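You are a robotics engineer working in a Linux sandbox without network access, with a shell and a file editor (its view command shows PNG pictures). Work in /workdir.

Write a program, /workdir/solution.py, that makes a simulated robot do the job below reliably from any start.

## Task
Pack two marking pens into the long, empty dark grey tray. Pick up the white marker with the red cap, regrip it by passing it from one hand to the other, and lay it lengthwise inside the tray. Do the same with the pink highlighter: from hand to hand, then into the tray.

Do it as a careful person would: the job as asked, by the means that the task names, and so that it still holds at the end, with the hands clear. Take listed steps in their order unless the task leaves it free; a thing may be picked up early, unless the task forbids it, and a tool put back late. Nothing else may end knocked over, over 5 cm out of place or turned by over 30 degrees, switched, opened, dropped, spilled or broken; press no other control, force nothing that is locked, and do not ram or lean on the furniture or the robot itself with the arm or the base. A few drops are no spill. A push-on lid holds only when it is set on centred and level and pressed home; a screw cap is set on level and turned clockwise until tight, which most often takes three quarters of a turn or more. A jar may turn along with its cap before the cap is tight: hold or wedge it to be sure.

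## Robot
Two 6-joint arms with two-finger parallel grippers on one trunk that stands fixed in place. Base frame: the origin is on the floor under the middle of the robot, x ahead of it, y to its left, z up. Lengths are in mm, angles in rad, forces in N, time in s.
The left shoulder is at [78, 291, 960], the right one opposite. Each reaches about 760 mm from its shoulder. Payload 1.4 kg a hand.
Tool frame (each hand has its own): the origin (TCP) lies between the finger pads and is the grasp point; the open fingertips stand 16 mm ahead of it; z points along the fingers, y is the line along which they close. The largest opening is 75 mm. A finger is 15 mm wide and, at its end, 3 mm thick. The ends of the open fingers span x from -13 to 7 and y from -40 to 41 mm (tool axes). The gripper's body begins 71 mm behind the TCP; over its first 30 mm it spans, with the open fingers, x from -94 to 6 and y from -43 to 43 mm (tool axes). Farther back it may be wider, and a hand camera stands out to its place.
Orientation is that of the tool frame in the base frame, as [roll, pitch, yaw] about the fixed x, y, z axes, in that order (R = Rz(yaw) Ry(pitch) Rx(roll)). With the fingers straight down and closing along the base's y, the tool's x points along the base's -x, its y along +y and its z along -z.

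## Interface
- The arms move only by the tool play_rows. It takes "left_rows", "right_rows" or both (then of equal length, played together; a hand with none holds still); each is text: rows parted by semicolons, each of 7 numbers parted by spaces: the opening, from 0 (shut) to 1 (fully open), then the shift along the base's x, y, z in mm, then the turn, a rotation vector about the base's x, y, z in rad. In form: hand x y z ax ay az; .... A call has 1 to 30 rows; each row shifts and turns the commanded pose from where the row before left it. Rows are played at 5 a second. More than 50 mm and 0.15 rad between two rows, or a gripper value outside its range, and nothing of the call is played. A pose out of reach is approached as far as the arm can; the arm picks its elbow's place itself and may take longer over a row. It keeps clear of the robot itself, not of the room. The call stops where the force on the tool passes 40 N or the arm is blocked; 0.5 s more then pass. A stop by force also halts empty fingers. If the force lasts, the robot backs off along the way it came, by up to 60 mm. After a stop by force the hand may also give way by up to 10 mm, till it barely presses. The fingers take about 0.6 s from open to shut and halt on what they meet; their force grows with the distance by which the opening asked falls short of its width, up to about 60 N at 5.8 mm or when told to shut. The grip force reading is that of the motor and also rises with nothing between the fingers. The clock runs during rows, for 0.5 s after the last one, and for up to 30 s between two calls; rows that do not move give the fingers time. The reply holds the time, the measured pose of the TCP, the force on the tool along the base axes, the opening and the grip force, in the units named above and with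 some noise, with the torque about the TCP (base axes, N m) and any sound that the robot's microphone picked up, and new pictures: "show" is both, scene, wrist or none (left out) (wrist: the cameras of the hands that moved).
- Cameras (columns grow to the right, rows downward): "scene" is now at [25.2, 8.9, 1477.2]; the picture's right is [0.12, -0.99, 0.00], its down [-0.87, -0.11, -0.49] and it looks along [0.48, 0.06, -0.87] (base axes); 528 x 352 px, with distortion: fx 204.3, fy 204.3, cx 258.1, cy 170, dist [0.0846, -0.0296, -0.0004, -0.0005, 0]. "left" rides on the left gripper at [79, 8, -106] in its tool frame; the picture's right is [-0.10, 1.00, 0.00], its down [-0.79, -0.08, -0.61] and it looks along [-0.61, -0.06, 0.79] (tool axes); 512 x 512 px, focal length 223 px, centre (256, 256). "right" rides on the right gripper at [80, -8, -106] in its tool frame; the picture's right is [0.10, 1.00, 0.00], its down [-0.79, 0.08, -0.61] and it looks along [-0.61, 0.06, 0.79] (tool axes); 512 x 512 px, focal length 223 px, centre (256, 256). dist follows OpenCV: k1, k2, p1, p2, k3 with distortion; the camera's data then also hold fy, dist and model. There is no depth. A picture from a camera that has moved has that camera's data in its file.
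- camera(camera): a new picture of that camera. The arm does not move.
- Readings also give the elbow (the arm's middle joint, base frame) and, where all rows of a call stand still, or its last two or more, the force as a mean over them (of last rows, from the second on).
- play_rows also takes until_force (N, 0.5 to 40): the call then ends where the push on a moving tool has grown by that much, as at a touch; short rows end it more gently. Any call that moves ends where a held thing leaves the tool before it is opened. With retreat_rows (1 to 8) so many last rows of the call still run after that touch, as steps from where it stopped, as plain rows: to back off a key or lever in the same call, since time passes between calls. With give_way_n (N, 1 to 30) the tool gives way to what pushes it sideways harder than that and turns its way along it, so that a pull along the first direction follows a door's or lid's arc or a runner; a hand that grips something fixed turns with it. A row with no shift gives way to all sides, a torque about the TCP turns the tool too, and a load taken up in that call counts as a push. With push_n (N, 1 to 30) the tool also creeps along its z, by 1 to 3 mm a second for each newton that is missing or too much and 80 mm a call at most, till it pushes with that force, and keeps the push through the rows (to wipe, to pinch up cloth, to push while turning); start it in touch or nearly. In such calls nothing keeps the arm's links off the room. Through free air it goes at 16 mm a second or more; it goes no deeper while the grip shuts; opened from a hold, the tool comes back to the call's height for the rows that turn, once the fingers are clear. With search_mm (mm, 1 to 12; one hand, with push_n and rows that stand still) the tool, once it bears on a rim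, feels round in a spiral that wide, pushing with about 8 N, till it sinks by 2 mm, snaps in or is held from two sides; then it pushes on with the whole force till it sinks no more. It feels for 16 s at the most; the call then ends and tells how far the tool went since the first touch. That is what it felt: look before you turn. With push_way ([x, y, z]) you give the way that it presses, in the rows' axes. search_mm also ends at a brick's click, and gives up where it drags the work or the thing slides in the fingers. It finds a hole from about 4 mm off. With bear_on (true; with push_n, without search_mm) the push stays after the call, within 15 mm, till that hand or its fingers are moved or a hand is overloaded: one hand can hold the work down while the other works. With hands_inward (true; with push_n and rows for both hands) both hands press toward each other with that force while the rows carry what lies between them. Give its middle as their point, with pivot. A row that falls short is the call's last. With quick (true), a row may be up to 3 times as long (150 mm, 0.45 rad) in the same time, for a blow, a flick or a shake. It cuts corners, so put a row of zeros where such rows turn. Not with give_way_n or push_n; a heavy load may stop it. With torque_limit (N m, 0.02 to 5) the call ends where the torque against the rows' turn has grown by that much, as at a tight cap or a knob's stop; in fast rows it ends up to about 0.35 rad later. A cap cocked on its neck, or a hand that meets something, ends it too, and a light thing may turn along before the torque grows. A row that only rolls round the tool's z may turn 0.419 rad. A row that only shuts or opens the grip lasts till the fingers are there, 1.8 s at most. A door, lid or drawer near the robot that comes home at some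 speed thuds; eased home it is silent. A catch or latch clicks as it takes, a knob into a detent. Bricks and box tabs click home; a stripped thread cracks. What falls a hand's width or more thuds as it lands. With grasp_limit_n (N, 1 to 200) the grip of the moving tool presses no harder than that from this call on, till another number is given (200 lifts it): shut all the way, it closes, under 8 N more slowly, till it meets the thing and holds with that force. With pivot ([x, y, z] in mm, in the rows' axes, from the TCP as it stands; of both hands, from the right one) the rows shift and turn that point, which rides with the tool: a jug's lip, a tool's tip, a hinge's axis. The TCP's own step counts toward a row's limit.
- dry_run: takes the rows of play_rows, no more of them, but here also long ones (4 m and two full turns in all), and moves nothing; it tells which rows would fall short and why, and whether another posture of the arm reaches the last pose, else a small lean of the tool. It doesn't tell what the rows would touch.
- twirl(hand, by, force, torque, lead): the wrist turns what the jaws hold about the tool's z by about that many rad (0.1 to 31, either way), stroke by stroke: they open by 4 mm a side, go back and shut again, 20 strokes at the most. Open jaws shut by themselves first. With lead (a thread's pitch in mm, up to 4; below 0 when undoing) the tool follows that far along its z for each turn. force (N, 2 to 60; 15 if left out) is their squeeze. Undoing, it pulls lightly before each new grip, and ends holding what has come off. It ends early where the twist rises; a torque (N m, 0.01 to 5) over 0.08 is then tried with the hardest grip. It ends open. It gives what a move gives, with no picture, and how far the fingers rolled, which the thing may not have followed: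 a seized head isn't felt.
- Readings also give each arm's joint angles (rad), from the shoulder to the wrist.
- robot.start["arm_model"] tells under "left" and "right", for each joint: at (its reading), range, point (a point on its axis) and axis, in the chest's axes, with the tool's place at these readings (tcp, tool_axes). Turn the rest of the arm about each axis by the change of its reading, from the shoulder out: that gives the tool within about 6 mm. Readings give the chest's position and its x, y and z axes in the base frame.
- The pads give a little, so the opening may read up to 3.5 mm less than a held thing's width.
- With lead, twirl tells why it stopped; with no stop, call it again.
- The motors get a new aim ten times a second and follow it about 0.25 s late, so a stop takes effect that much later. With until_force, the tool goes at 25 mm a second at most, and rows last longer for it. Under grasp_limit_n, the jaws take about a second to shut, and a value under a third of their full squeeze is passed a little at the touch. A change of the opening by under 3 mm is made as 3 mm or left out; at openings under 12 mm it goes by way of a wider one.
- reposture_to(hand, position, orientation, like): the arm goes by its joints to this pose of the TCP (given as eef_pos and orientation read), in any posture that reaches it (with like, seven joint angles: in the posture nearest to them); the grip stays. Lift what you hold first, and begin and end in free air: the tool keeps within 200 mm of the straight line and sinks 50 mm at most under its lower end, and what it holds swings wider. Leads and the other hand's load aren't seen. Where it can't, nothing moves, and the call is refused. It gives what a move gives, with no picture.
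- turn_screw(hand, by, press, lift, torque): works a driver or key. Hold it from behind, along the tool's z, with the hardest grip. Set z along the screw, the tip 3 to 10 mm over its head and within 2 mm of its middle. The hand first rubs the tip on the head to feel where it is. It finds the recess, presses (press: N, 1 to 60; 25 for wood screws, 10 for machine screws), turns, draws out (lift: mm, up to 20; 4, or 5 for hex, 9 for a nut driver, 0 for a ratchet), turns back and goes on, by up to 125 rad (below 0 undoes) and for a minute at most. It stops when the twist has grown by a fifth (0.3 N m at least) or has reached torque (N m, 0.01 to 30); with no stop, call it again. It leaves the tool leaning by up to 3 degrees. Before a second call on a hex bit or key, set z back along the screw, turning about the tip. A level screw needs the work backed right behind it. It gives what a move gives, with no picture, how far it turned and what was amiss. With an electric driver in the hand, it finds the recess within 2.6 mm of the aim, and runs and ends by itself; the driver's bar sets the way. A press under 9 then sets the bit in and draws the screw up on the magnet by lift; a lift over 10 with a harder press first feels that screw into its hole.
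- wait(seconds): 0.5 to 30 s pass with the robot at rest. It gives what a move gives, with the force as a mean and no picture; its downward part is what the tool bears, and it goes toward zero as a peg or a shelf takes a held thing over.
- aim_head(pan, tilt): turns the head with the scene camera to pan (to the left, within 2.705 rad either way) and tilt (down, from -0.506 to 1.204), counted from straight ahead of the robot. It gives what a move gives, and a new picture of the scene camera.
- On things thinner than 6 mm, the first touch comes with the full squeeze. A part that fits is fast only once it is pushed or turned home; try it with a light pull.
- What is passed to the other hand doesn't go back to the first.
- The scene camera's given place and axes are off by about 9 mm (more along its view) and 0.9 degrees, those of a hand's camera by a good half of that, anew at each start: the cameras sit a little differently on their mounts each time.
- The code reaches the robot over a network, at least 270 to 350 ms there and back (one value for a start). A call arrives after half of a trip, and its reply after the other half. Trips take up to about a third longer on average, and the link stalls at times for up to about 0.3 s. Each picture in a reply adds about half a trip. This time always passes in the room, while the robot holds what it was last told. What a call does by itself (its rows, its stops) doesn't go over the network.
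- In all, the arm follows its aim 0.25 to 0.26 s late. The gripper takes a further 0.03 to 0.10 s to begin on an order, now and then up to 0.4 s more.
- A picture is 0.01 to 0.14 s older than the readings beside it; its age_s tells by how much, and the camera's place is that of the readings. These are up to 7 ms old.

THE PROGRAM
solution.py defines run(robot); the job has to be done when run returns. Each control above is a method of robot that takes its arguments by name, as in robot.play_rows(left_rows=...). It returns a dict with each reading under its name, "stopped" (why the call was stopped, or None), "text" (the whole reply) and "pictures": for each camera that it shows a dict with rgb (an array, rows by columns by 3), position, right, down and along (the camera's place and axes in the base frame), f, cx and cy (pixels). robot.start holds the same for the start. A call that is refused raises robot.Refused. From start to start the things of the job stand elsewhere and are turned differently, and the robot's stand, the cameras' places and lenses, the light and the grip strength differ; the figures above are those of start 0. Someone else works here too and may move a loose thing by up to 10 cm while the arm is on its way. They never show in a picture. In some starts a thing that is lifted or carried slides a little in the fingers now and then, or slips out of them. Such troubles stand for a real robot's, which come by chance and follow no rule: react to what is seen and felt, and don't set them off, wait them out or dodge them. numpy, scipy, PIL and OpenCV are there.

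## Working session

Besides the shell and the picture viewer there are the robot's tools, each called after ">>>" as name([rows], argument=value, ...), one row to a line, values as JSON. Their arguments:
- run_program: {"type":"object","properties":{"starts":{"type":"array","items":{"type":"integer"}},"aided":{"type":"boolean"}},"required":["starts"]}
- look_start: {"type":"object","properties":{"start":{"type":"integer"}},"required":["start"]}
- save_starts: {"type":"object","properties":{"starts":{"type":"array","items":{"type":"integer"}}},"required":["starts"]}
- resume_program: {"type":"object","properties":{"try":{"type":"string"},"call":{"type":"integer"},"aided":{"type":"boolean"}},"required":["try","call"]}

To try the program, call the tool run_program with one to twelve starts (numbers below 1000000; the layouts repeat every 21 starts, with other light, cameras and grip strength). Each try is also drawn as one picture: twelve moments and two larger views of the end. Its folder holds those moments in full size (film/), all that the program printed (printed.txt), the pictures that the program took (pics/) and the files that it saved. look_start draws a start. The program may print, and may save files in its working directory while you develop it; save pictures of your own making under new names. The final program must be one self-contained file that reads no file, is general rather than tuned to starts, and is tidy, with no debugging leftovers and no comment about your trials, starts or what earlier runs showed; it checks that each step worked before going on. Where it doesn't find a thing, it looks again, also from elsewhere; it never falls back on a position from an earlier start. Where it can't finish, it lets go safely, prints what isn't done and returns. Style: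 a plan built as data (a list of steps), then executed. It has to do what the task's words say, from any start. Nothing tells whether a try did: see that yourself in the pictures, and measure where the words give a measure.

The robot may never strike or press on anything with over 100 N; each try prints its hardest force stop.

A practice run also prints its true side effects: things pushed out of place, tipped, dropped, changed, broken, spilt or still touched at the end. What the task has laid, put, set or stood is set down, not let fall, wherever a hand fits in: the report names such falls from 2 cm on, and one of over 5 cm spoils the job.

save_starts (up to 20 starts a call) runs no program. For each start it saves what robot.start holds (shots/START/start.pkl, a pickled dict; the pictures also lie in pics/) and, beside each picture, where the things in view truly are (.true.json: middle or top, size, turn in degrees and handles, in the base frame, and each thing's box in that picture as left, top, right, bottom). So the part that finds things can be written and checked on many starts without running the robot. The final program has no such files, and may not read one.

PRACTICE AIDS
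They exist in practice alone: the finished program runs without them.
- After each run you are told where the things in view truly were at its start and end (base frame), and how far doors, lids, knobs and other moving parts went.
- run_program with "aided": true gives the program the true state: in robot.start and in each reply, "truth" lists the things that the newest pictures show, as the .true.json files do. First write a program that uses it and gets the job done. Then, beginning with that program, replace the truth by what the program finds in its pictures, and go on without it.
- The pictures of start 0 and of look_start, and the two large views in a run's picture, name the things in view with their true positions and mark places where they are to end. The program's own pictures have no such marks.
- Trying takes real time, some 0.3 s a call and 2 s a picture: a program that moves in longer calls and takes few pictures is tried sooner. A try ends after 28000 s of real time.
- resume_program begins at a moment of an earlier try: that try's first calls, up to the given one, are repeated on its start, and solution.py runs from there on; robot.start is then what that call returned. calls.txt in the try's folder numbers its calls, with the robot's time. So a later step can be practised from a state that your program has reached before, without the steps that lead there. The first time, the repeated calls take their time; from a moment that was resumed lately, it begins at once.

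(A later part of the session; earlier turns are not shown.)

View /workdir/v/a.png

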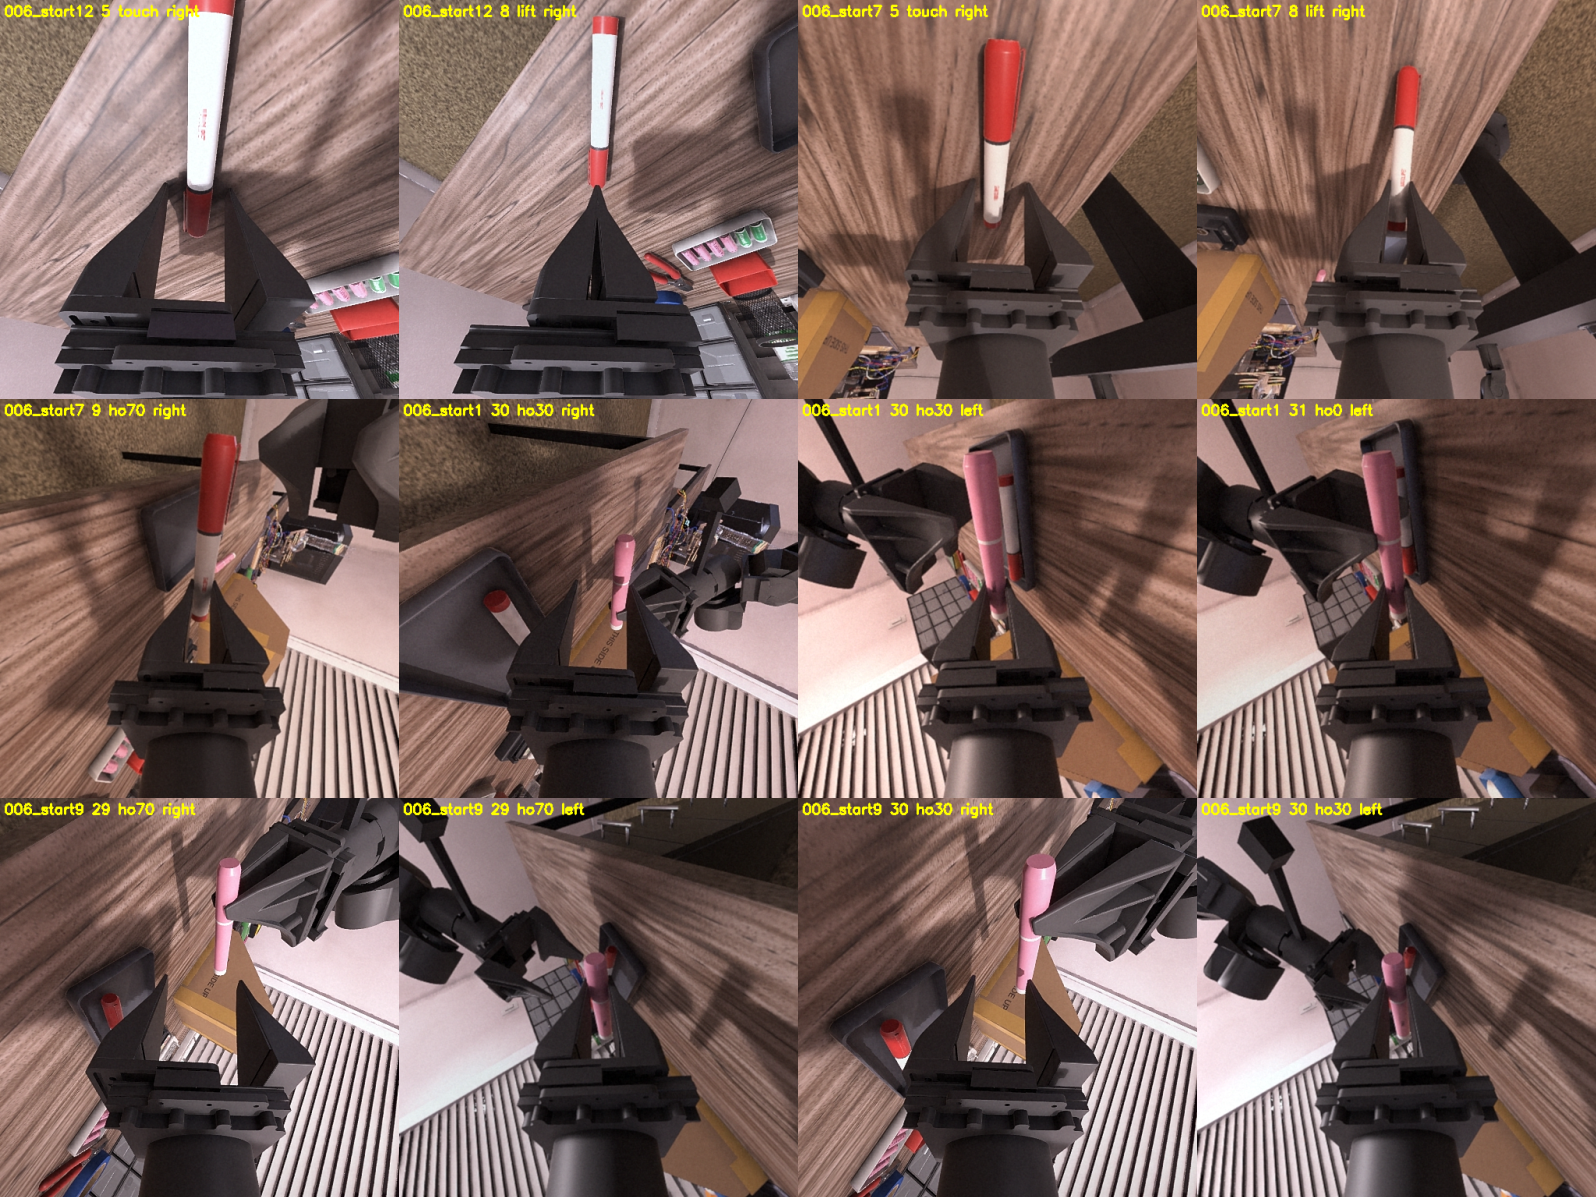

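```bash
cd /workdir && ls && for f in src/a_geom.py src/b_things.py src/d_arms.py src/e_plan.py src/dbg.py e2.py; do echo "#### $f"; cat $f; done
```

```text
e1.py
e2.py
explib.py
kin.py
mont.py
ov.py
pick.py
pics
runs
seq.py
shots
solution.py
src
start0
t1.py
t2.py
t3.py
t4.py
t5.py
t6.py
t7.py
t8.py
t9.py
v
zoom.py
#### src/a_geom.py
"""Pack the marker and the highlighter into the tray, each passed from hand to hand.

Lengths are in mm and angles in rad. A pose is a 4 x 4 matrix; the x axis of a thing's pose
runs along its length. The head camera finds the things, and the hand cameras, each
calibrated on its own fingers, guide the last centimetres of every move.
"""
from dataclasses import dataclass
from itertools import product

import cv2
import numpy as np
from scipy.spatial.transform import Rotation

HANDS = ("left", "right")
SIDE = {"left": 1.0, "right": -1.0}
OTHER = {"left": "right", "right": "left"}
UP = np.array([0.0, 0.0, 1.0])


# ---------------------------------------------------------------- geometry

def unit(v):
    v = np.asarray(v, float)
    return v / np.maximum(np.linalg.norm(v, axis=-1, keepdims=True), 1e-9)


def pose(position=(0, 0, 0), axes=np.eye(3)):
    position, axes = np.asarray(position, float), np.asarray(axes, float)
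    result = np.zeros(np.broadcast_shapes(position.shape[:-1], axes.shape[:-2]) + (4, 4))
    result[..., :3, :3], result[..., :3, 3], result[..., 3, 3] = axes, position, 1
    return result


def turn(vector):
    return Rotation.from_rotvec(vector).as_matrix()


def flat_pose(position, yaw):
    return pose(position, turn(np.multiply.outer(yaw, UP)))


def yaw_of(frame):
    return np.arctan2(frame[1, 0], frame[0, 0])


def shifted(frame, shift):
    """The pose moved along the base's axes."""
    return pose(shift) @ frame


def drawn_back(frame, distance):
    """The tool pose moved back along its own fingers."""
    return frame @ pose((0, 0, -distance))


def transform(frame, points):
    return np.asarray(points, float) @ np.swapaxes(frame[..., :3, :3], -1, -2) + frame[..., None, :3, 3]


def step_between(start, end):
    """Shift and rotation vector, in base axes, that lead from one pose to the other."""
    rotation = end[..., :3, :3] @ np.swapaxes(start[..., :3, :3], -1, -2)
    shift = end[..., :3, 3] - start[..., :3, 3]
    return np.concatenate([shift, Rotation.from_matrix(rotation).as_rotvec()], -1)


def grid(*axes):
    return np.array(list(product(*axes)), float)


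def ramp(value, low, high):
    return np.clip((value - low) / (high - low), 0, 1)


class Kinematics:
    """Forward and inverse kinematics of one arm, for many poses at once."""

    WEIGHT = np.array([1, 1, 1, 200, 200, 200.0])
    STRAIGHT_ELBOW = 0.3

    def __init__(self, model, chest):
        limits = np.array(model["range"], float)
        self.moving = limits[:, 1] > limits[:, 0]
        self.low, self.high = limits[self.moving].T
        self.low[2] = self.STRAIGHT_ELBOW
        self.home = np.array(model["at"])[self.moving]
        self.points = np.array(model["point"])[self.moving] + chest
        self.axes = unit(np.array(model["axis"])[self.moving])
        tool_axes = Rotation.from_matrix(np.transpose(model["tool_axes"])).as_matrix()
        self.tool = pose(np.add(model["tcp"], chest), tool_axes)

    def forward(self, joints):
        """Tool poses and Jacobians for rows of joint angles."""
        frame, axes, points = pose(np.zeros((len(joints), 3))), [], []
        for axis, point, angle in zip(self.axes, self.points, (joints - self.home).T):
            axes.append(frame[:, :3, :3] @ axis)
            points.append(frame[:, :3, :3] @ point + frame[:, :3, 3])
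            rotation = turn(np.outer(angle, axis))
            frame = frame @ pose(point - rotation @ point, rotation)
        frame = frame @ self.tool
        columns = np.concatenate([np.cross(axes, frame[:, :3, 3] - points), axes], -1)
        return frame, columns.transpose(1, 2, 0)

    def inverse(self, targets):
        """Joint angles for the poses, and their room to the joint limits (-1: out of reach)."""
        targets = np.reshape(targets, (-1, 4, 4))
        joints = np.tile(self.home, (len(targets), 1))
        for _ in range(30):
            frame, jacobian = self.forward(joints)
            error = step_between(frame, targets) * self.WEIGHT
            miss = np.linalg.norm(error, axis=1)
            if miss.max() < 0.05:
                break
            weighted = np.swapaxes(jacobian, 1, 2) * self.WEIGHT
            normal = weighted @ np.swapaxes(weighted, 1, 2) + 50 * np.eye(6)
            step = np.linalg.solve(normal, weighted @ error[..., None])[..., 0]
            step /= np.maximum(1, np.abs(step).max(1, keepdims=True) / 0.4)
            joints = np.clip(joints + step, self.low, self.high)
        room = np.minimum(joints - self.low, self.high - joints).min(1)
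        return joints, np.where(miss < 1, room, -1.0)

#### src/b_things.py

# ---------------------------------------------------------------- the things and the gripper

@dataclass(frozen=True)
class Pen:
    """A pen as coloured bands (from, to, radius, colour) along its axis, the cap last."""
    name: str
    length: float
    radius: float
    bands: tuple


MARKER = Pen("white marker", 135.0, 8.7,
             ((-67.5, -60.0, 8.0, "red"), (-60.0, 20.0, 8.5, "white"), (23.0, 67.5, 9.0, "red")))
HIGHLIGHTER = Pen("pink highlighter", 122.0, 8.2,
                  ((-61.0, -53.0, 7.5, "white"), (-53.0, 15.0, 8.0, "pink"), (18.0, 61.0, 8.5, "pink")))
TRAY_SIZE = np.array([175.0, 100.0, 18.0])
TRAY_FLOOR = 2.0
DESK_HEIGHT = 750.0

FULL_GAP = 75.0
FINGERTIP = np.array([1.5, 0.0, 15.5])
TIP_HALF_WIDTH = 5.0
# One finger as the hand camera sees it, y from its inner face: back edge, tip, outer edge.
FINGER_OUTLINE = np.array([(-39.0, 0, -29.3), (-20.0, 0, -2.3), (-3.5, 0, 15.7), (6.3, 0, 15.4),
                           (6.3, 1.5, 15.4), (5.0, 6.3, -8.3), (6.4, 22.8, -52.3)])
# Outermost corners of the gripper's body, its camera and the wrist.
HAND_CORNERS = np.vstack([grid((-94, 6), (-48, 48), (-62, -100)),
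                          grid((100,), (-22, 22), (-95, -125)),
                          grid((-85, -5), (-40, 40), (-170,))])


def both_fingers(points, gap):
    finger = np.asarray(points, float) + (0, gap / 2, 0)
    return np.array([finger, finger * (1, -1, 1)])


def lowest_tip(tool, gap):
    corners = both_fingers(FINGER_OUTLINE[2:5], gap).reshape(-1, 3)
    return transform(tool, corners)[..., 2].min(-1)

#### src/d_arms.py

# ---------------------------------------------------------------- moving the arms

class Arms:
    """Both arms. Keeps the commanded poses, and leads the soft joints by their friction."""

    FRICTION_LEAD = np.array([0.002, 0.013, 0.008, 0.008, 0.004, 0.004])
    ROW_SHIFT, ROW_TURN, CALL_ROWS = 32.0, 0.11, 30

    def __init__(self, robot):
        self.robot = robot
        self.readings = dict(robot.start)
        chest = np.array(robot.start["chest position"], float)
        self.model = {h: Kinematics(robot.start["arm_model"][h], chest) for h in HANDS}
        self.command = {h: self.tool(h) for h in HANDS}
        self.opening = {h: min(self.gap(h), FULL_GAP) for h in HANDS}

    def tool(self, hand):
        axes = Rotation.from_euler("xyz", self.readings[hand + "_orientation"]).as_matrix()
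        return pose(self.readings[hand + "_eef_pos"], axes)

    def gap(self, hand):
        return float(self.readings[hand + "_finger_gap"])

    def move(self, routes, gaps=None, look=False, pace=1.0, rest=1, **options):
        """Take each hand through its list of poses; False if the robot stopped on the way."""
        self.opening.update(gaps or {})
        paths = {h: self._commanded_path(h, route) for h, route in routes.items()}
        lengths = {h: self._row_lengths(path) for h, path in paths.items()}
        count = int(np.ceil(1.25 * max(l[-1] for l in lengths.values()) / pace))
        clock = np.linspace(0, 1, count + 1)
        progress = np.append(clock - 0.25 * np.sin(2 * np.pi * clock) / (2 * np.pi), np.ones(rest))
        poses = {h: self._resample(paths[h], lengths[h], progress) for h in paths}
        for first in range(0, len(progress) - 1, self.CALL_ROWS):
            last = min(first + self.CALL_ROWS, len(progress) - 1)
            rows = {h + "_rows": self._rows(h, p[first:last + 1]) for h, p in poses.items()}
            if look and last == len(progress) - 1:
                rows["show"] = "wrist"
            self.readings.update(self.robot.play_rows(**rows, **options))
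            stopped = bool(self.readings["stopped"])
            for hand in poses:
                self.command[hand] = self.tool(hand) if stopped else poses[hand][last]
            if stopped:
                return False
        return True

    def settle(self, hand, goal, tolerance=2.0):
        """Nudge the hand till it reads within the tolerance of the goal."""
        for _ in range(3):
            if np.linalg.norm(step_between(self.tool(hand), goal)[:3]) < tolerance:
                break
            self.move({hand: [goal]})

    def set_gap(self, hand, gap, **options):
        return self.move({hand: []}, {hand: gap}, rest=2, **options)

    def swing(self, hand, start, goal):
        """Poses on the way that the joints take, which stays within their ranges."""
        ends, _ = self.model[hand].inverse([start, goal])
        count = 1 + int(np.abs(ends[1] - ends[0]).max() / 0.12)
        return list(self.model[hand].forward(np.linspace(*ends, count + 1)[1:])[0])

    def _commanded_path(self, hand, route):
        if not len(route):
            return np.array([self.command[hand]] * 2)
        model = self.model[hand]
        commanded, *joints = model.inverse([self.command[hand], self.tool(hand), *route])[0]
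        lead, aims = commanded - joints[0], []
        for before, after in zip(joints, joints[1:]):
            way = after - before
            limit = np.maximum(self.FRICTION_LEAD, lead * np.sign(way) * (np.abs(way) < 0.05))
            lead = np.clip(lead + 3 * way, -limit, limit)
            aims.append(np.clip(after + lead, model.low, model.high))
        return np.array([self.command[hand], *model.forward(np.array(aims))[0]])

    def _row_lengths(self, path):
        steps = step_between(path[:-1], path[1:])
        rows = np.maximum(np.linalg.norm(steps[:, :3], axis=1) / self.ROW_SHIFT,
                          np.linalg.norm(steps[:, 3:], axis=1) / self.ROW_TURN)
        return np.append(0, np.cumsum(rows + 1e-6))

    @staticmethod
    def _resample(path, lengths, progress):
        place = np.interp(progress * lengths[-1], lengths, np.arange(len(path)))
        index = np.minimum(place.astype(int), len(path) - 2)
        step = step_between(path[index], path[index + 1]) * (place - index)[:, None]
        return pose(path[index, :3, 3] + step[:, :3], turn(step[:, 3:]) @ path[index, :3, :3])

    def _rows(self, hand, poses):
        opening = np.clip(self.opening[hand] / FULL_GAP, 0, 1)
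        return ";".join(" ".join(f"{value:.5f}" for value in (opening, *step))
                        for step in step_between(poses[:-1], poses[1:]))

#### src/e_plan.py

# ---------------------------------------------------------------- choosing grips

GRIP_OFFSET = 29.0
HANDOVER_ROLL = np.radians(62)
HANDOVER_HEIGHT = 85.0
NEAR, FAR = 1, -1
# Pitches (degrees: least, best, most) at which the two hands clear each other at the handover.
PITCHES = {NEAR: (-35, -15, -5), FAR: (-30, -5, 5)}


@dataclass(frozen=True)
class Grip:
    """How a hand stands to a pen whose x axis points to the side of the hand's camera."""
    end: int
    roll: float
    pitch: float
    cost: float = 0.0


def tool_on_pen(end, roll, pitch, depth):
    """Tool pose in the pen's frame, with the fingertips reaching depth past its axis."""
    zero = np.zeros_like(roll + pitch)
    rolled = pose((end * GRIP_OFFSET, 0, 0), turn(np.stack([np.pi + roll + zero, zero, zero], -1)))
    reach = depth - TIP_HALF_WIDTH * np.abs(np.sin(pitch)) + zero
    pitched = pose(np.stack([zero, zero, reach], -1), turn(np.stack([zero, pitch + zero, zero], -1)))
    return rolled @ pitched @ pose(-FINGERTIP)


def reversed_pose(frame):
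    return frame @ flat_pose((0, 0, 0), np.pi)


def best_grip(model, lying, end, free_depth, pitches=None):
    """The most upright grip within reach on a lying pen, and the pen's pose turned to suit it."""
    least, best, most = np.radians(PITCHES[end])
    if pitches is None:
        pitches = np.arange(least, most + 0.01, np.radians(5))
    flip, roll, pitch = grid((0, 1), np.radians(np.arange(-40, 41, 5)), pitches).T
    pens = np.array([lying, reversed_pose(lying)])[flip.astype(int)]
    tools = pens @ tool_on_pen(end, roll, pitch, 9.0)
    room = model.inverse([tools, drawn_back(tools, 50)])[1].reshape(2, -1).min(0)
    overhang = transform(tools, HAND_CORNERS)[..., 0].max(1) + 25 - free_depth
    cost = ((roll / 0.25) ** 2 + (roll / 0.35) ** 6 + ((pitch - best) / 0.5) ** 2
            + 8 * ramp(room, 0.3, 0.0) ** 2 + 1000 * (room < 0.03) + (np.maximum(overhang, 0) / 15) ** 2)
    index = cost.argmin()
    return Grip(end, roll[index], pitch[index], cost[index]), pens[index]


def handover_tool(hand, end, pitch, depth):
    """Tool pose in the frame of the pen as it is passed, each hand leaning in from its side."""
    return tool_on_pen(end, SIDE[hand] * HANDOVER_ROLL, pitch, depth)

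#### src/dbg.py

import pickle as _pk
np.set_printoptions(precision=1,suppress=True,linewidth=200)
class Recorder:
    def __init__(s,robot): s._r=robot;s.start=robot.start;s.Refused=robot.Refused;s.log=[dict(tag='start',reply=robot.start)];s.tag=''
    def __getattr__(s,n):
        f=getattr(s._r,n)
        def g(**k):
            r=f(**k);s.log.append(dict(tag=s.tag,call=n,args=k,reply=r));return r
        return g
    def thing(s,name):
        for e in s.log[::-1]:
            for k in e['reply'].get('truth',[]):
                if k['name']==name: return k
    def save(s): _pk.dump(s.log,open('log.pkl','wb'))
#### e2.py
def run(robot):
    R=Recorder(robot);A=Arms(R)
    def mv(tag,routes,*a,**k):
        R.tag=tag;ok=A.move(routes,*a,**k)
        R.log[-1].update(cmd=dict(A.command),goal={h:r[-1] for h,r in routes.items() if len(r)})
        for h,r in routes.items():
            e=step_between(r[-1],A.tool(h)) if len(r) else np.zeros(6)
            print(len(R.log)-1,tag,h[0],A.readings['time'],A.tool(h)[:3,3],'err',e[:3],np.degrees(e[3:]),'tip %.1f'%lowest_tip(A.tool(h),A.gap(h)),'F',A.readings[h+'_force'],'gap',A.gap(h),A.readings[h+'_grip_force'],A.readings['stopped'])
    def tp(n):
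        t=R.thing(n);return flat_pose(t['centre'],np.radians(t.get('yaw',0)))
    def say(n): print('      truth',*[v for k,v in R.thing(n).items() if k not in('size','box')])
    try:
        park={h:pose((370,SIDE[h]*440,905),turn([0,np.pi,0])) for h in HANDS}
        mv('park',{h:A.swing(h,A.tool(h),park[h]) for h in HANDS},look=True)
        R.tag='survey';R.aim_head(pan=0,tilt=0.95)
        for name,pen,g,lane in [('marker pen',MARKER,'right',22),('highlighter',HIGHLIGHTER,'left',-22)]:
            t=OTHER[g];fd=660
            spot=tp('craft stick tray')@pose((0,lane,2))
            costs={e:best_grip(A.model[g],tp(name),e,fd)[0].cost+best_grip(A.model[t],spot,-e,fd)[0].cost for e in (NEAR,FAR)}
            end=min(costs,key=costs.get);print(costs)
            for k in range(3):
                P0=tp(name);G,P=best_grip(A.model[g],P0,end,fd);print(G)
                T=P@tool_on_pen(end,G.roll,G.pitch,pen.radius)
                mv('pick100',{g:A.swing(g,A.tool(g),drawn_back(T,100))},{g:75},look=True)
                mv('pick35',{g:[drawn_back(T,35)]},{g:44},look=True)
                if np.linalg.norm(tp(name)[:3,3]-P0[:3,3])<3:break
            mv('touch',{g:[T,shifted(T,-8*UP)]},look=True,pace=.4)
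            mv('unload',{g:[shifted(A.tool(g),0.7*UP)]})
            mv('close',{g:[]},{g:0},rest=2);say(name)
            mv('lift',{g:[shifted(drawn_back(T,40),30*UP)]},look=True);say(name)
            Gp,Pp=best_grip(A.model[t],spot,-end,fd);print(Gp)
            H=flat_pose((460,tp('craft stick tray')[1,3]+SIDE[g]*110,750+HANDOVER_HEIGHT),np.pi)
            TA=H@handover_tool(g,end,G.pitch,pen.radius);TB=H@handover_tool(t,-end,Gp.pitch,11)
            mv('ho70',{g:A.swing(g,A.tool(g),TA),t:A.swing(t,A.tool(t),drawn_back(TB,120))+[drawn_back(TB,70)]},{t:60},look=True);say(name)
            mv('ho30',{g:[TA],t:[drawn_back(TB,30)]},{t:44},look=True);say(name)
            mv('ho0',{g:[],t:[TB]},look=True);say(name)
            mv('hoclose',{g:[],t:[]},{t:0},rest=2);say(name)
            if A.gap(t)<8: print('missed');return
            mv('hoopen',{g:[]},{g:36},rest=2)
            mv('hoback',{t:[],g:[drawn_back(TA,70)]},look=True);say(name)
            for k in range(2):
                spot=tp('craft stick tray')@pose((0,lane,2))
                Gp,Pp=best_grip(A.model[t],spot,-end,fd,[Gp.pitch]);T=Pp@tool_on_pen(-end,Gp.roll,Gp.pitch,pen.radius)
                mv('put100',{g:A.swing(g,A.tool(g),park[g]),t:A.swing(t,A.tool(t),drawn_back(T,100))},look=True);say(name)
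                mv('put40',{t:[drawn_back(T,40)]},look=True);say(name)
                if np.linalg.norm((tp('craft stick tray')@pose((0,lane,2))-spot)[:3,3])<3:break
            mv('puttouch',{t:[T,shifted(T,-6*UP)]},look=True,pace=.4);say(name)
            mv('unload',{t:[shifted(A.tool(t),0.7*UP)]})
            mv('release',{t:[]},{t:27},rest=2);say(name)
            mv('putup',{t:[shifted(T,25*UP),drawn_back(T,100)]},look=True);say(name);print('   aim',spot[:3,3])
            mv('repark',{t:A.swing(t,A.tool(t),park[t])},{t:75})
            R.tag='check';R.camera(camera='scene');say(name)
    finally:
        R.save();print(' '*2500)
```

```bash
cd /workdir && for f in t3.py t5.py mont.py zoom.py seq.py pick.py t9.py; do echo "#### $f"; cat $f; done; ls runs runs/006_start3; nproc; free -g
```

```text
#### t3.py
from kin import *
import cv2,time
f=223.4
OUT=np.array([(-43,0,-28),(-24,0,-1),(-7.5,0,17),(2.3,0,16.7),(2.3,1.5,16.7),(1,6.3,-7),(2.4,22.8,-51)])
def outline(gap):
    P=[];T=[]
    for s in (1,-1):
        o=(OUT+[0,gap/2,0])*[1,s,1]
        for a,b,n in zip(o[:-1],o[1:],[8,10,6,3,14,14]):
            for t in (np.arange(n)+.5)/n: P.append(a+(b-a)*t);T.append(s*(b-a)/np.linalg.norm(b-a))
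    return np.array(P),np.array(T)
def samp(im,uv):
    sh=uv.shape[:-1];uv=uv.reshape(-1,sh[-1],2).astype(np.float32)
    return cv2.remap(im,uv,None,cv2.INTER_LINEAR,borderMode=cv2.BORDER_REPLICATE).reshape(*sh,*im.shape[2:])
def calib(rgb,C,A,gap):
    P,T=outline(gap)
    def proj(P,C):
        q=(P[None]-C[:,None])@A;return q[...,:2]/q[...,2:]*f+255.5
    uv=proj(P,C[None]);t=proj(P+T*.1,C[None])-uv;t/=np.linalg.norm(t,axis=-1,keepdims=True);n=np.stack([t[...,1],-t[...,0]],-1)
    g=np.log(rgb[...,0].astype(np.float32)+25)
    best=C
    for span,k,w in [((14,14,28),15,3.5),((2.4,2.4,6),9,2.),((.6,.6,1.6),9,1.2)]:
        G=np.stack(np.meshgrid(*[np.linspace(-s,s,k) for s in span]),-1).reshape(-1,3)@A.T+best
        uv=proj(P,G);gb=cv2.GaussianBlur(g,(0,0),w/2)
        sc=np.tanh((samp(gb,uv+n*w)-samp(gb,uv-n*w))/0.6).mean(1)
        best=G[sc.argmax()]
    return best,sc.max(),uv[sc.argmax()]
if __name__=='__main__':
  res=[];ims=[]
  for s in range(40):
    d=pickle.load(open(f'shots/{s}/start.pkl','rb'))
    for h in ['left','right']:
        Rm=Rot.from_euler('xyz',d[h+'_orientation']).as_matrix();c=d['pictures'][h]
        C=Rm.T@(c['position']-d[h+'_eef_pos']);A=Rm.T@np.c_[c['right'],c['down'],c['along']]
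        b,sc,uv=calib(c['rgb'],C,A,75)
        print(s,h,(b-C).round(1),((b-C)@A).round(1),round(sc,2));res.append(b-C)
        im=cv2.resize(c['rgb'][180:380,60:460,::-1],None,fx=1,fy=1)
        for p in uv: im[int(round(p[1]-180))%200,int(round(p[0]-60))%400]=(0,255,0)
        ims.append((sc,im))
  print(np.mean(res,0),np.std(res,0))
  from mont import mont
  ims.sort(key=lambda x:x[0])
  mont([i[1] for i in ims[:12]],'v/a.png',3,1.3)
#### t5.py
import json,pickle,numpy as np,cv2
from mont import mont
def feat(rgb):
    L=np.log(cv2.GaussianBlur(rgb.astype(np.float32),(0,0),0.7)+8)
    return np.dstack([L[...,0]-L[...,1],L[...,2]-L[...,1],L[...,1]])
def proj(c,P):
    q=(P-c['position'])@np.c_[c['right'],c['down'],c['along']];x=q[...,:2]/q[...,2:]
    if 'dist' in c:
        r=(x**2).sum(-1,keepdims=True);x=x*(1+c['dist'][0]*r+c['dist'][1]*r*r)
    return x*c['f']+[c['cx']-.5,c['cy']-.5]
ims=[]
L=pickle.load(open('runs/003_start1/log.pkl','rb'))
pics=[L[6][1]['pictures']['scene']]+[pickle.load(open(f'shots/{s}/start.pkl','rb'))['pictures']['scene'] for s in [3,10,14,24,28]]
for c in pics:
    X,Y=np.meshgrid(np.arange(800,340,-3.),np.arange(560,-560,-3.),indexing='ij')
    uv=proj(c,np.dstack([X,Y,X*0+759])).astype(np.float32)
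    top=cv2.remap(c['rgb'],uv,None,cv2.INTER_LINEAR);F=cv2.remap(feat(c['rgb']),uv,None,cv2.INTER_LINEAR)
    m=np.median(F[(X>430)&(X<600)&(Y<50)&(Y>-400)],0);print(m);F-=m
    ims+=[top[...,::-1]]+[cv2.applyColorMap(np.clip(128+F[...,k]*g,0,255).astype(np.uint8),cv2.COLORMAP_JET) for k,g in [(0,320),(1,320),(2,128)]]
mont(ims,'v/a.png',4,1.1)
#### mont.py
import sys,cv2,numpy as np
def mont(files,out,cols=3,scale=1.0):
    ims=[cv2.imread(f) if isinstance(f,str) else f for f in files]
    ims=[cv2.resize(i,None,fx=scale,fy=scale,interpolation=cv2.INTER_CUBIC if scale>1 else cv2.INTER_AREA) for i in ims]
    h=max(i.shape[0] for i in ims);w=max(i.shape[1] for i in ims)
    rows=(len(ims)+cols-1)//cols
    M=np.zeros((rows*h,cols*w,3),np.uint8)
    for k,i in enumerate(ims):
        i=i.copy()
        if isinstance(files[k],str): cv2.putText(i,files[k][-30:],(3,12),0,0.4,(0,255,255),1)
        M[k//cols*h:k//cols*h+i.shape[0],k%cols*w:k%cols*w+i.shape[1]]=i
    cv2.imwrite(out,M)
if __name__=='__main__':
    mont(sys.argv[4:],sys.argv[1],int(sys.argv[2]),float(sys.argv[3]))
#### zoom.py
import cv2,numpy as np,sys
def zoom(f,x0,y0,x1,y1,s=4,gam=1.0,grid=20):
    im=cv2.imread(f) if isinstance(f,str) else f
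    im=(255*(im/255.)**gam).astype(np.uint8)
    z=cv2.resize(im[y0:y1,x0:x1],None,fx=s,fy=s,interpolation=cv2.INTER_CUBIC)
    if grid:
      for x in range((x0+grid-1)//grid*grid,x1,grid):
        cv2.putText(z,str(x),(int((x-x0+.5)*s)-12,10),0,0.35,(0,255,0),1)
        for y in range((y0+grid-1)//grid*grid,y1,grid):
            cv2.circle(z,(int((x-x0+.5)*s),int((y-y0+.5)*s)),1,(0,255,0),-1)
            cv2.putText(z,str(y),(0,int((y-y0+.5)*s)+4),0,0.35,(0,255,0),1)
    return z
#### seq.py
import sys,pickle,cv2,numpy as np
from mont import mont
run=sys.argv[1];a,b=int(sys.argv[2]),int(sys.argv[3]);cams=sys.argv[4].split(',') if len(sys.argv)>4 else ['left','right','scene']
L=pickle.load(open(f'runs/{run}/log.pkl','rb'));ims=[]
for i,e in enumerate(L):
    if a<=i<=b:
        for c,p in e['reply'].get('pictures',{}).items():
            if c in cams:
                im=p['rgb'][...,::-1].copy();cv2.putText(im,f"{i} {e['tag']} {c}",(5,25),0,0.8,(0,255,255),2);ims.append(im)
mont(ims,'v/a.png',5 if len(ims)>12 else 4,0.62 if len(ims)>12 else 0.78)
#### pick.py
import sys,pickle,cv2,numpy as np
from mont import mont
ims=[]
for a in sys.argv[3:]:
    run,ids=a.split(':');L=pickle.load(open(f'runs/{run}/log.pkl','rb'))
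    for k in ids.split(','):
        cam={'l':'left','r':'right','s':'scene'}.get(k[-1]);i=int(k[:-1] if cam else k);e=L[i]
        for c,p in e['reply'].get('pictures',{}).items():
            if cam in(None,c):
                im=p['rgb'][...,::-1].copy();cv2.putText(im,f"{run} {i} {e['tag']} {c}",(5,20),0,0.6,(0,255,255),2);ims.append(im)
mont(ims,'v/a.png',int(sys.argv[1]),float(sys.argv[2]))
#### t9.py
exec(open('src/a_geom.py').read());exec(open('src/b_things.py').read())
import pickle,glob
np.set_printoptions(precision=0,suppress=True,linewidth=220)
def tool(r,h): return pose(r[h+'_eef_pos'],Rotation.from_euler('xyz',r[h+'_orientation']).as_matrix())
for f in sorted(glob.glob('runs/00[56]*/log.pkl')):
    L=pickle.load(open(f,'rb'));name='marker pen';g,t='right','left';o=''
    for e in L:
        r=e['reply'];tr=[k for k in r.get('truth',[]) if k['name']==name]
        if e['tag']=='touch': o+=' tip %.1f'%lowest_tip(tool(r,g),r[g+'_finger_gap'])
        if e['tag']=='puttouch': o+=' tip %.1f'%lowest_tip(tool(r,t),r[t+'_finger_gap'])
        for tag,h in [('lift',g),('ho30',g),('hoback',t),('put40',t)]:
            if e['tag']==tag and tr: o+=f" {tag} {transform(np.linalg.inv(tool(r,h)),[tr[0]['centre']])[0]} g{r[h+'_finger_gap']}"
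        if e['tag']=='check': print(f[5:16],o);o='';name='highlighter';g,t=t,g
    if o: print(f[5:16],o)
runs:
002_start20
003_start1
005_start0
005_start2
006_start1
006_start10
006_start12
006_start15
006_start17
006_start3
006_start4
006_start5
006_start6
006_start7
006_start8
006_start9

runs/006_start3:
calls.txt
film
film.png
log.pkl
pics
printed.txt
solution.py
2
               total        used        free      shared  buff/cache   available
Mem:               3           0           2           0           0           3
Swap:              0           0           0
```

```bash
cd /workdir && python3 -c "
import pickle
L=pickle.load(open('runs/006_start3/log.pkl','rb'))
for i,e in enumerate(L): print(i,e['tag'],list(e['reply'].get('pictures',{})),end=' | ')
print(L[2]['reply'].keys());print({k:v for k,v in L[1]['reply']['pictures']['left'].items() if k!='rgb'})
print({k:v for k,v in L[2]['reply']['pictures']['scene'].items() if k!='rgb'})
for t in L[2]['reply']['truth']: print(t)
"; python3 seq.py 006_start3 1 21
```

```text
0 start ['scene', 'right', 'left'] | 1 park ['right', 'left'] | 2 survey ['scene'] | 3 pick100 ['right'] | 4 pick35 ['right'] | 5 touch ['right'] | 6 unload [] | 7 close [] | 8 lift ['right'] | 9 ho70 ['right', 'left'] | 10 ho30 ['right', 'left'] | 11 ho0 ['right', 'left'] | 12 hoclose [] | 13 hoopen [] | 14 hoback ['right', 'left'] | 15 put100 ['right', 'left'] | 16 put40 ['left'] | 17 puttouch ['left'] | 18 unload [] | 19 release [] | 20 putup ['left'] | 21 repark [] | 22 check ['scene'] | 23 pick100 ['left'] | 24 pick35 ['left'] | 25 touch ['left'] | 26 unload [] | 27 close [] | 28 lift ['left'] | 29 ho70 ['right', 'left'] | 30 ho30 ['right', 'left'] | 31 ho0 ['right', 'left'] | 32 hoclose [] | 33 hoopen [] | 34 hoback ['right', 'left']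 | 35 put100 ['right', 'left'] | 36 put40 ['right'] | 37 puttouch ['right'] | 38 unload [] | 39 release [] | 40 putup ['right'] | 41 repark [] | 42 check ['scene'] | dict_keys(['stopped', 'text', 'time', 'left_eef_pos', 'left_orientation', 'left_force', 'left_torque', 'left_finger_gap', 'left_grip_force', 'left_joint angles', 'left_elbow', 'right_eef_pos', 'right_orientation', 'right_force', 'right_torque', 'right_finger_gap', 'right_grip_force', 'right_joint angles', 'right_elbow', 'chest position', 'chest axes', 'head pan, tilt', 'truth', 'pictures'])
{'position': array([ 289.6,  447.2, 1009.3]), 'right': array([0.096 , 0.9954, 0.0054]), 'down': array([ 0.795 , -0.08  ,  0.6014]), 'along': array([ 0.5991, -0.0534, -0.799 ]), 'f': 223.4, 'cx': 256.0, 'cy': 256.0, 'age_s': 0.022}
{'position': array([3.4100e+01, 1.0000e-01, 1.4859e+03]), 'right': array([ 0.0014, -1.    ,  0.    ]), 'down': array([-0.8139, -0.0011, -0.581 ]), 'along': array([ 5.810e-01,  8.000e-04, -8.139e-01]), 'f': 261.7, 'cx': 258.1, 'cy': 170.0, 'fy': 261.7, 'dist': array([ 0.0846, -0.0296, -0.0004, -0.0005,  0.    ]), 'model': 'radial', 'age_s': 0.046}
{'name': 'marker pen', 'centre': [450.0, -366.0, 759.0], 'size': [135.0, 20.0, 18.0], 'yaw': 97.0, 'tilt': 0, 'foot_top_z': [750.0, 768.0]}
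{'name': 'craft stick tray', 'centre': [450.0, -142.0, 759.0], 'size': [175.0, 100.0, 18.0], 'yaw': 16.0, 'tilt': 0, 'foot_top_z': [750.0, 768.0]}
{'name': 'highlighter', 'centre': [541.0, 163.0, 758.0], 'size': [122.0, 17.0, 17.0], 'yaw': -72.0, 'tilt': 0, 'foot_top_z': [750.0, 767.0]}
{'name': 'adapter cord', 'centre': [605.0, 484.0, 752.0], 'corners': [[637.0, 295.0, 761.0], [608.0, 690.0, 758.0], [608.0, 690.0, 758.0], [611.0, 303.0, 756.0]], 'top_z': 761.0}
{'name': 'sponge', 'centre': [675.0, -445.0, 766.0], 'corners': [[729.0, -440.0, 753.0], [649.0, -398.0, 753.0], [621.0, -451.0, 767.0], [700.0, -493.0, 779.0]], 'top_z': 782.0}
{'name': 'AA battery', 'centre': [660.0, -280.0, 761.0], 'size': [50.0, 15.0, 14.0], 'yaw': 0.0, 'tilt': 0, 'foot_top_z': [754.0, 768.0]}
{'name': '9 volt adapter', 'centre': [672.0, 295.0, 776.0], 'size': [45.0, 70.0, 46.0], 'yaw': -90.0, 'tilt': 0, 'foot_top_z': [753.0, 799.0]}
{'name': 'pliers', 'centre': [707.0, -353.0, 758.0], 'size': [173.0, 40.0, 16.0], 'yaw': 9.0, 'tilt': 1, 'foot_top_z': [748.0, 767.0], 'handles': [[666.0, -351.0, 757.0]]}
{'name': 'AA battery', 'centre': [660.0, -260.0, 761.0], 'size': [50.0, 15.0, 14.0], 'yaw': 0.0, 'tilt': 0, 'foot_top_z': [754.0, 768.0]}
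{'name': 'AA battery', 'centre': [660.0, -240.0, 761.0], 'size': [50.0, 15.0, 14.0], 'yaw': 0.0, 'tilt': 0, 'foot_top_z': [754.0, 768.0]}
{'name': 'battery tray', 'centre': [660.0, -230.0, 760.0], 'size': [130.0, 75.0, 20.0], 'yaw': -90.0, 'tilt': 0, 'foot_top_z': [750.0, 770.0]}
{'name': 'AA battery', 'centre': [660.0, -220.0, 761.0], 'size': [50.0, 15.0, 14.0], 'yaw': 0.0, 'tilt': 0, 'foot_top_z': [754.0, 768.0]}
{'name': 'barrel plug', 'centre': [632.0, 690.0, 758.0], 'size': [47.0, 10.0, 10.0], 'yaw': -178.0, 'tilt': 1, 'foot_top_z': [753.0, 763.0]}
{'name': 'hot glue stick', 'centre': [718.0, 561.0, 763.0], 'size': [100.0, 11.0, 11.0], 'yaw': -16.0, 'tilt': 15, 'foot_top_z': [757.0, 770.0]}
{'name': 'rechargeable AA battery', 'centre': [660.0, -200.0, 761.0], 'size': [50.0, 15.0, 14.0], 'yaw': 0.0, 'tilt': 0, 'foot_top_z': [754.0, 768.0]}
{'name': 'hot glue stick', 'centre': [721.0, 573.0, 763.0], 'size': [100.0, 11.0, 11.0], 'yaw': -16.0, 'tilt': 15, 'foot_top_z': [757.0, 770.0]}
```

View /workdir/v/a.png

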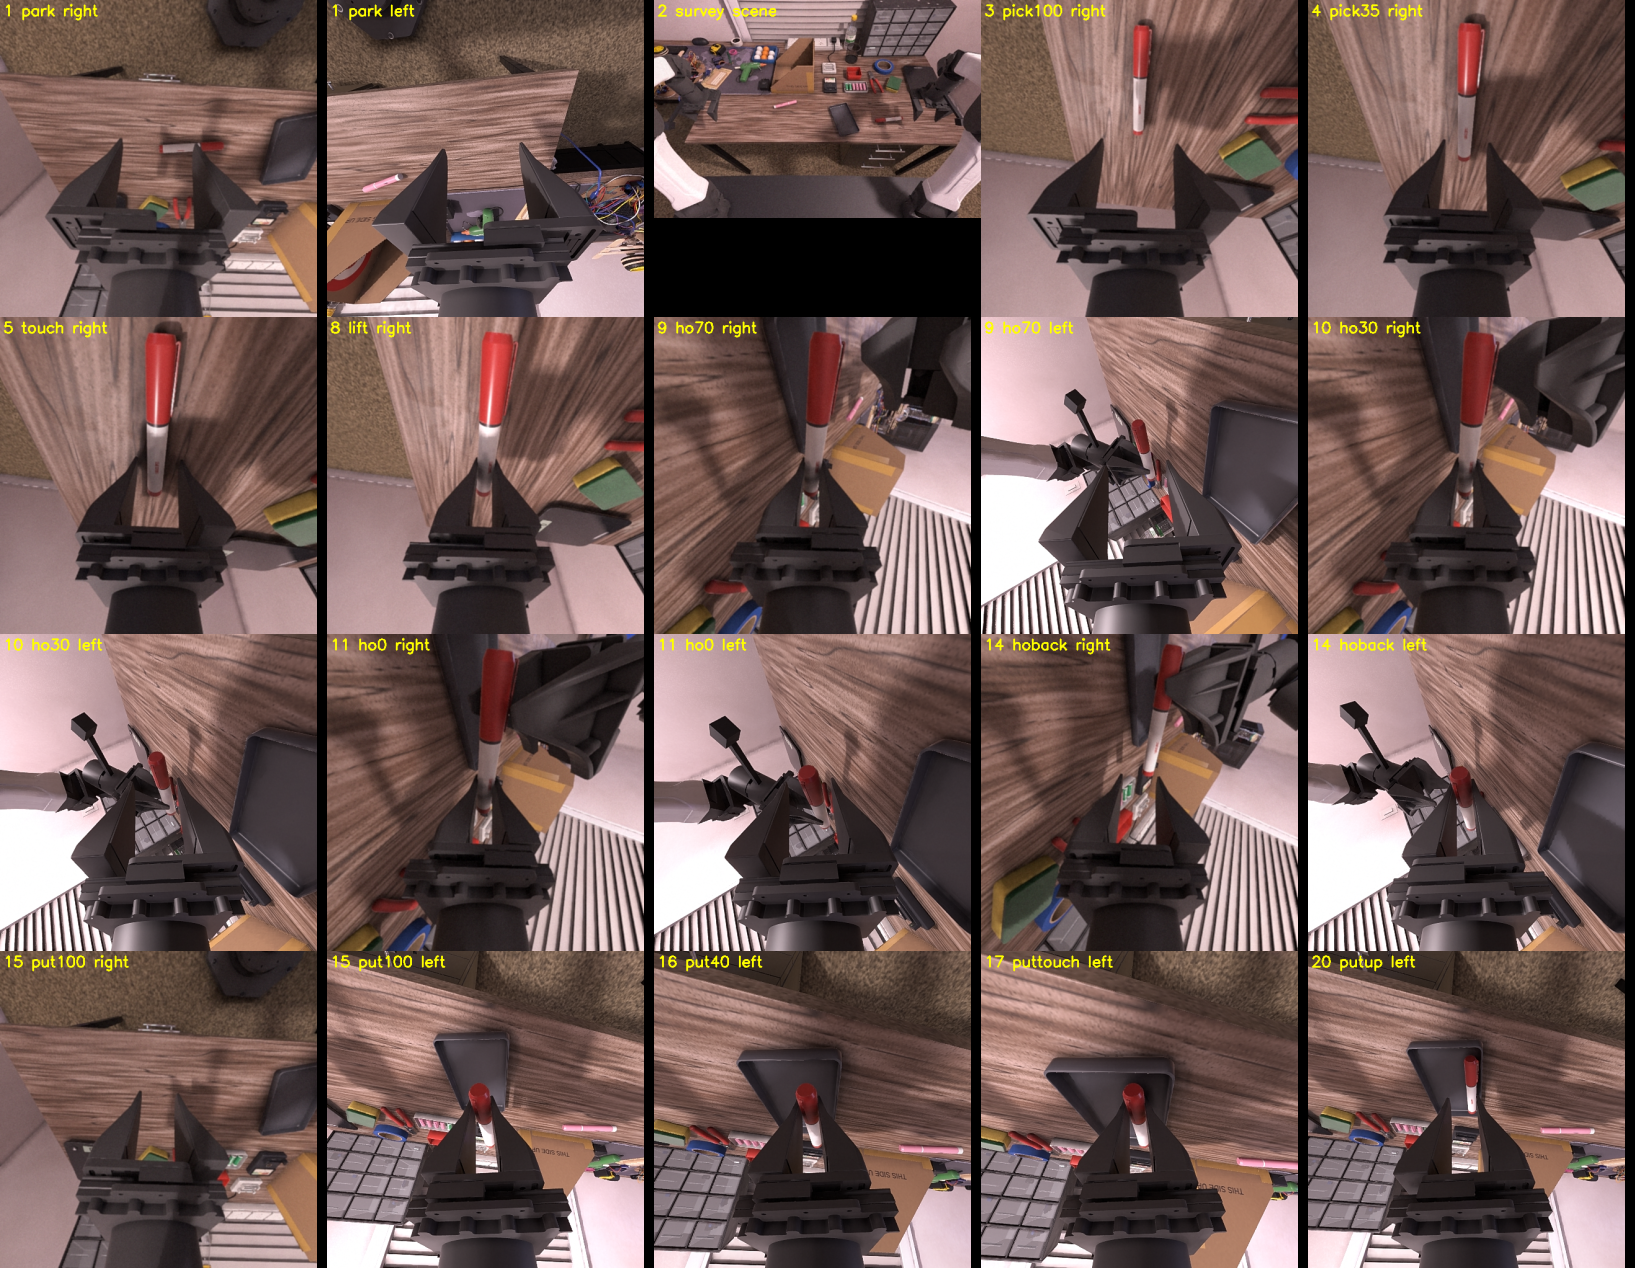

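```bash
cd /workdir && grep -h "Grip(" runs/006*/printed.txt | cut -c1-12 | paste - - - - ; python3 seq.py 006_start4 23 42
```

```text
Grip(end=-1,	Grip(end=1, 	Grip(end=-1,	Grip(end=1, 
Grip(end=1, 	Grip(end=-1,	Grip(end=-1,	Grip(end=1, 
Grip(end=-1,	Grip(end=1, 	Grip(end=-1,	Grip(end=1, 
Grip(end=-1,	Grip(end=1, 	Grip(end=-1,	Grip(end=1, 
Grip(end=-1,	Grip(end=1, 	Grip(end=-1,	Grip(end=1, 
Grip(end=1, 	Grip(end=-1,	Grip(end=-1,	Grip(end=1, 
Grip(end=-1,	Grip(end=1, 	Grip(end=-1,	Grip(end=1, 
Grip(end=1, 	Grip(end=-1,	Grip(end=-1,	Grip(end=1, 
Grip(end=1, 	Grip(end=1, 	Grip(end=1, 	Grip(end=-1,
Grip(end=-1,	Grip(end=1, 	Grip(end=-1,	Grip(end=1, 
Grip(end=1, 	Grip(end=-1,	Grip(end=-1,	Grip(end=1, 
Grip(end=-1,	Grip(end=1, 	Grip(end=1, 	Grip(end=-1,
```

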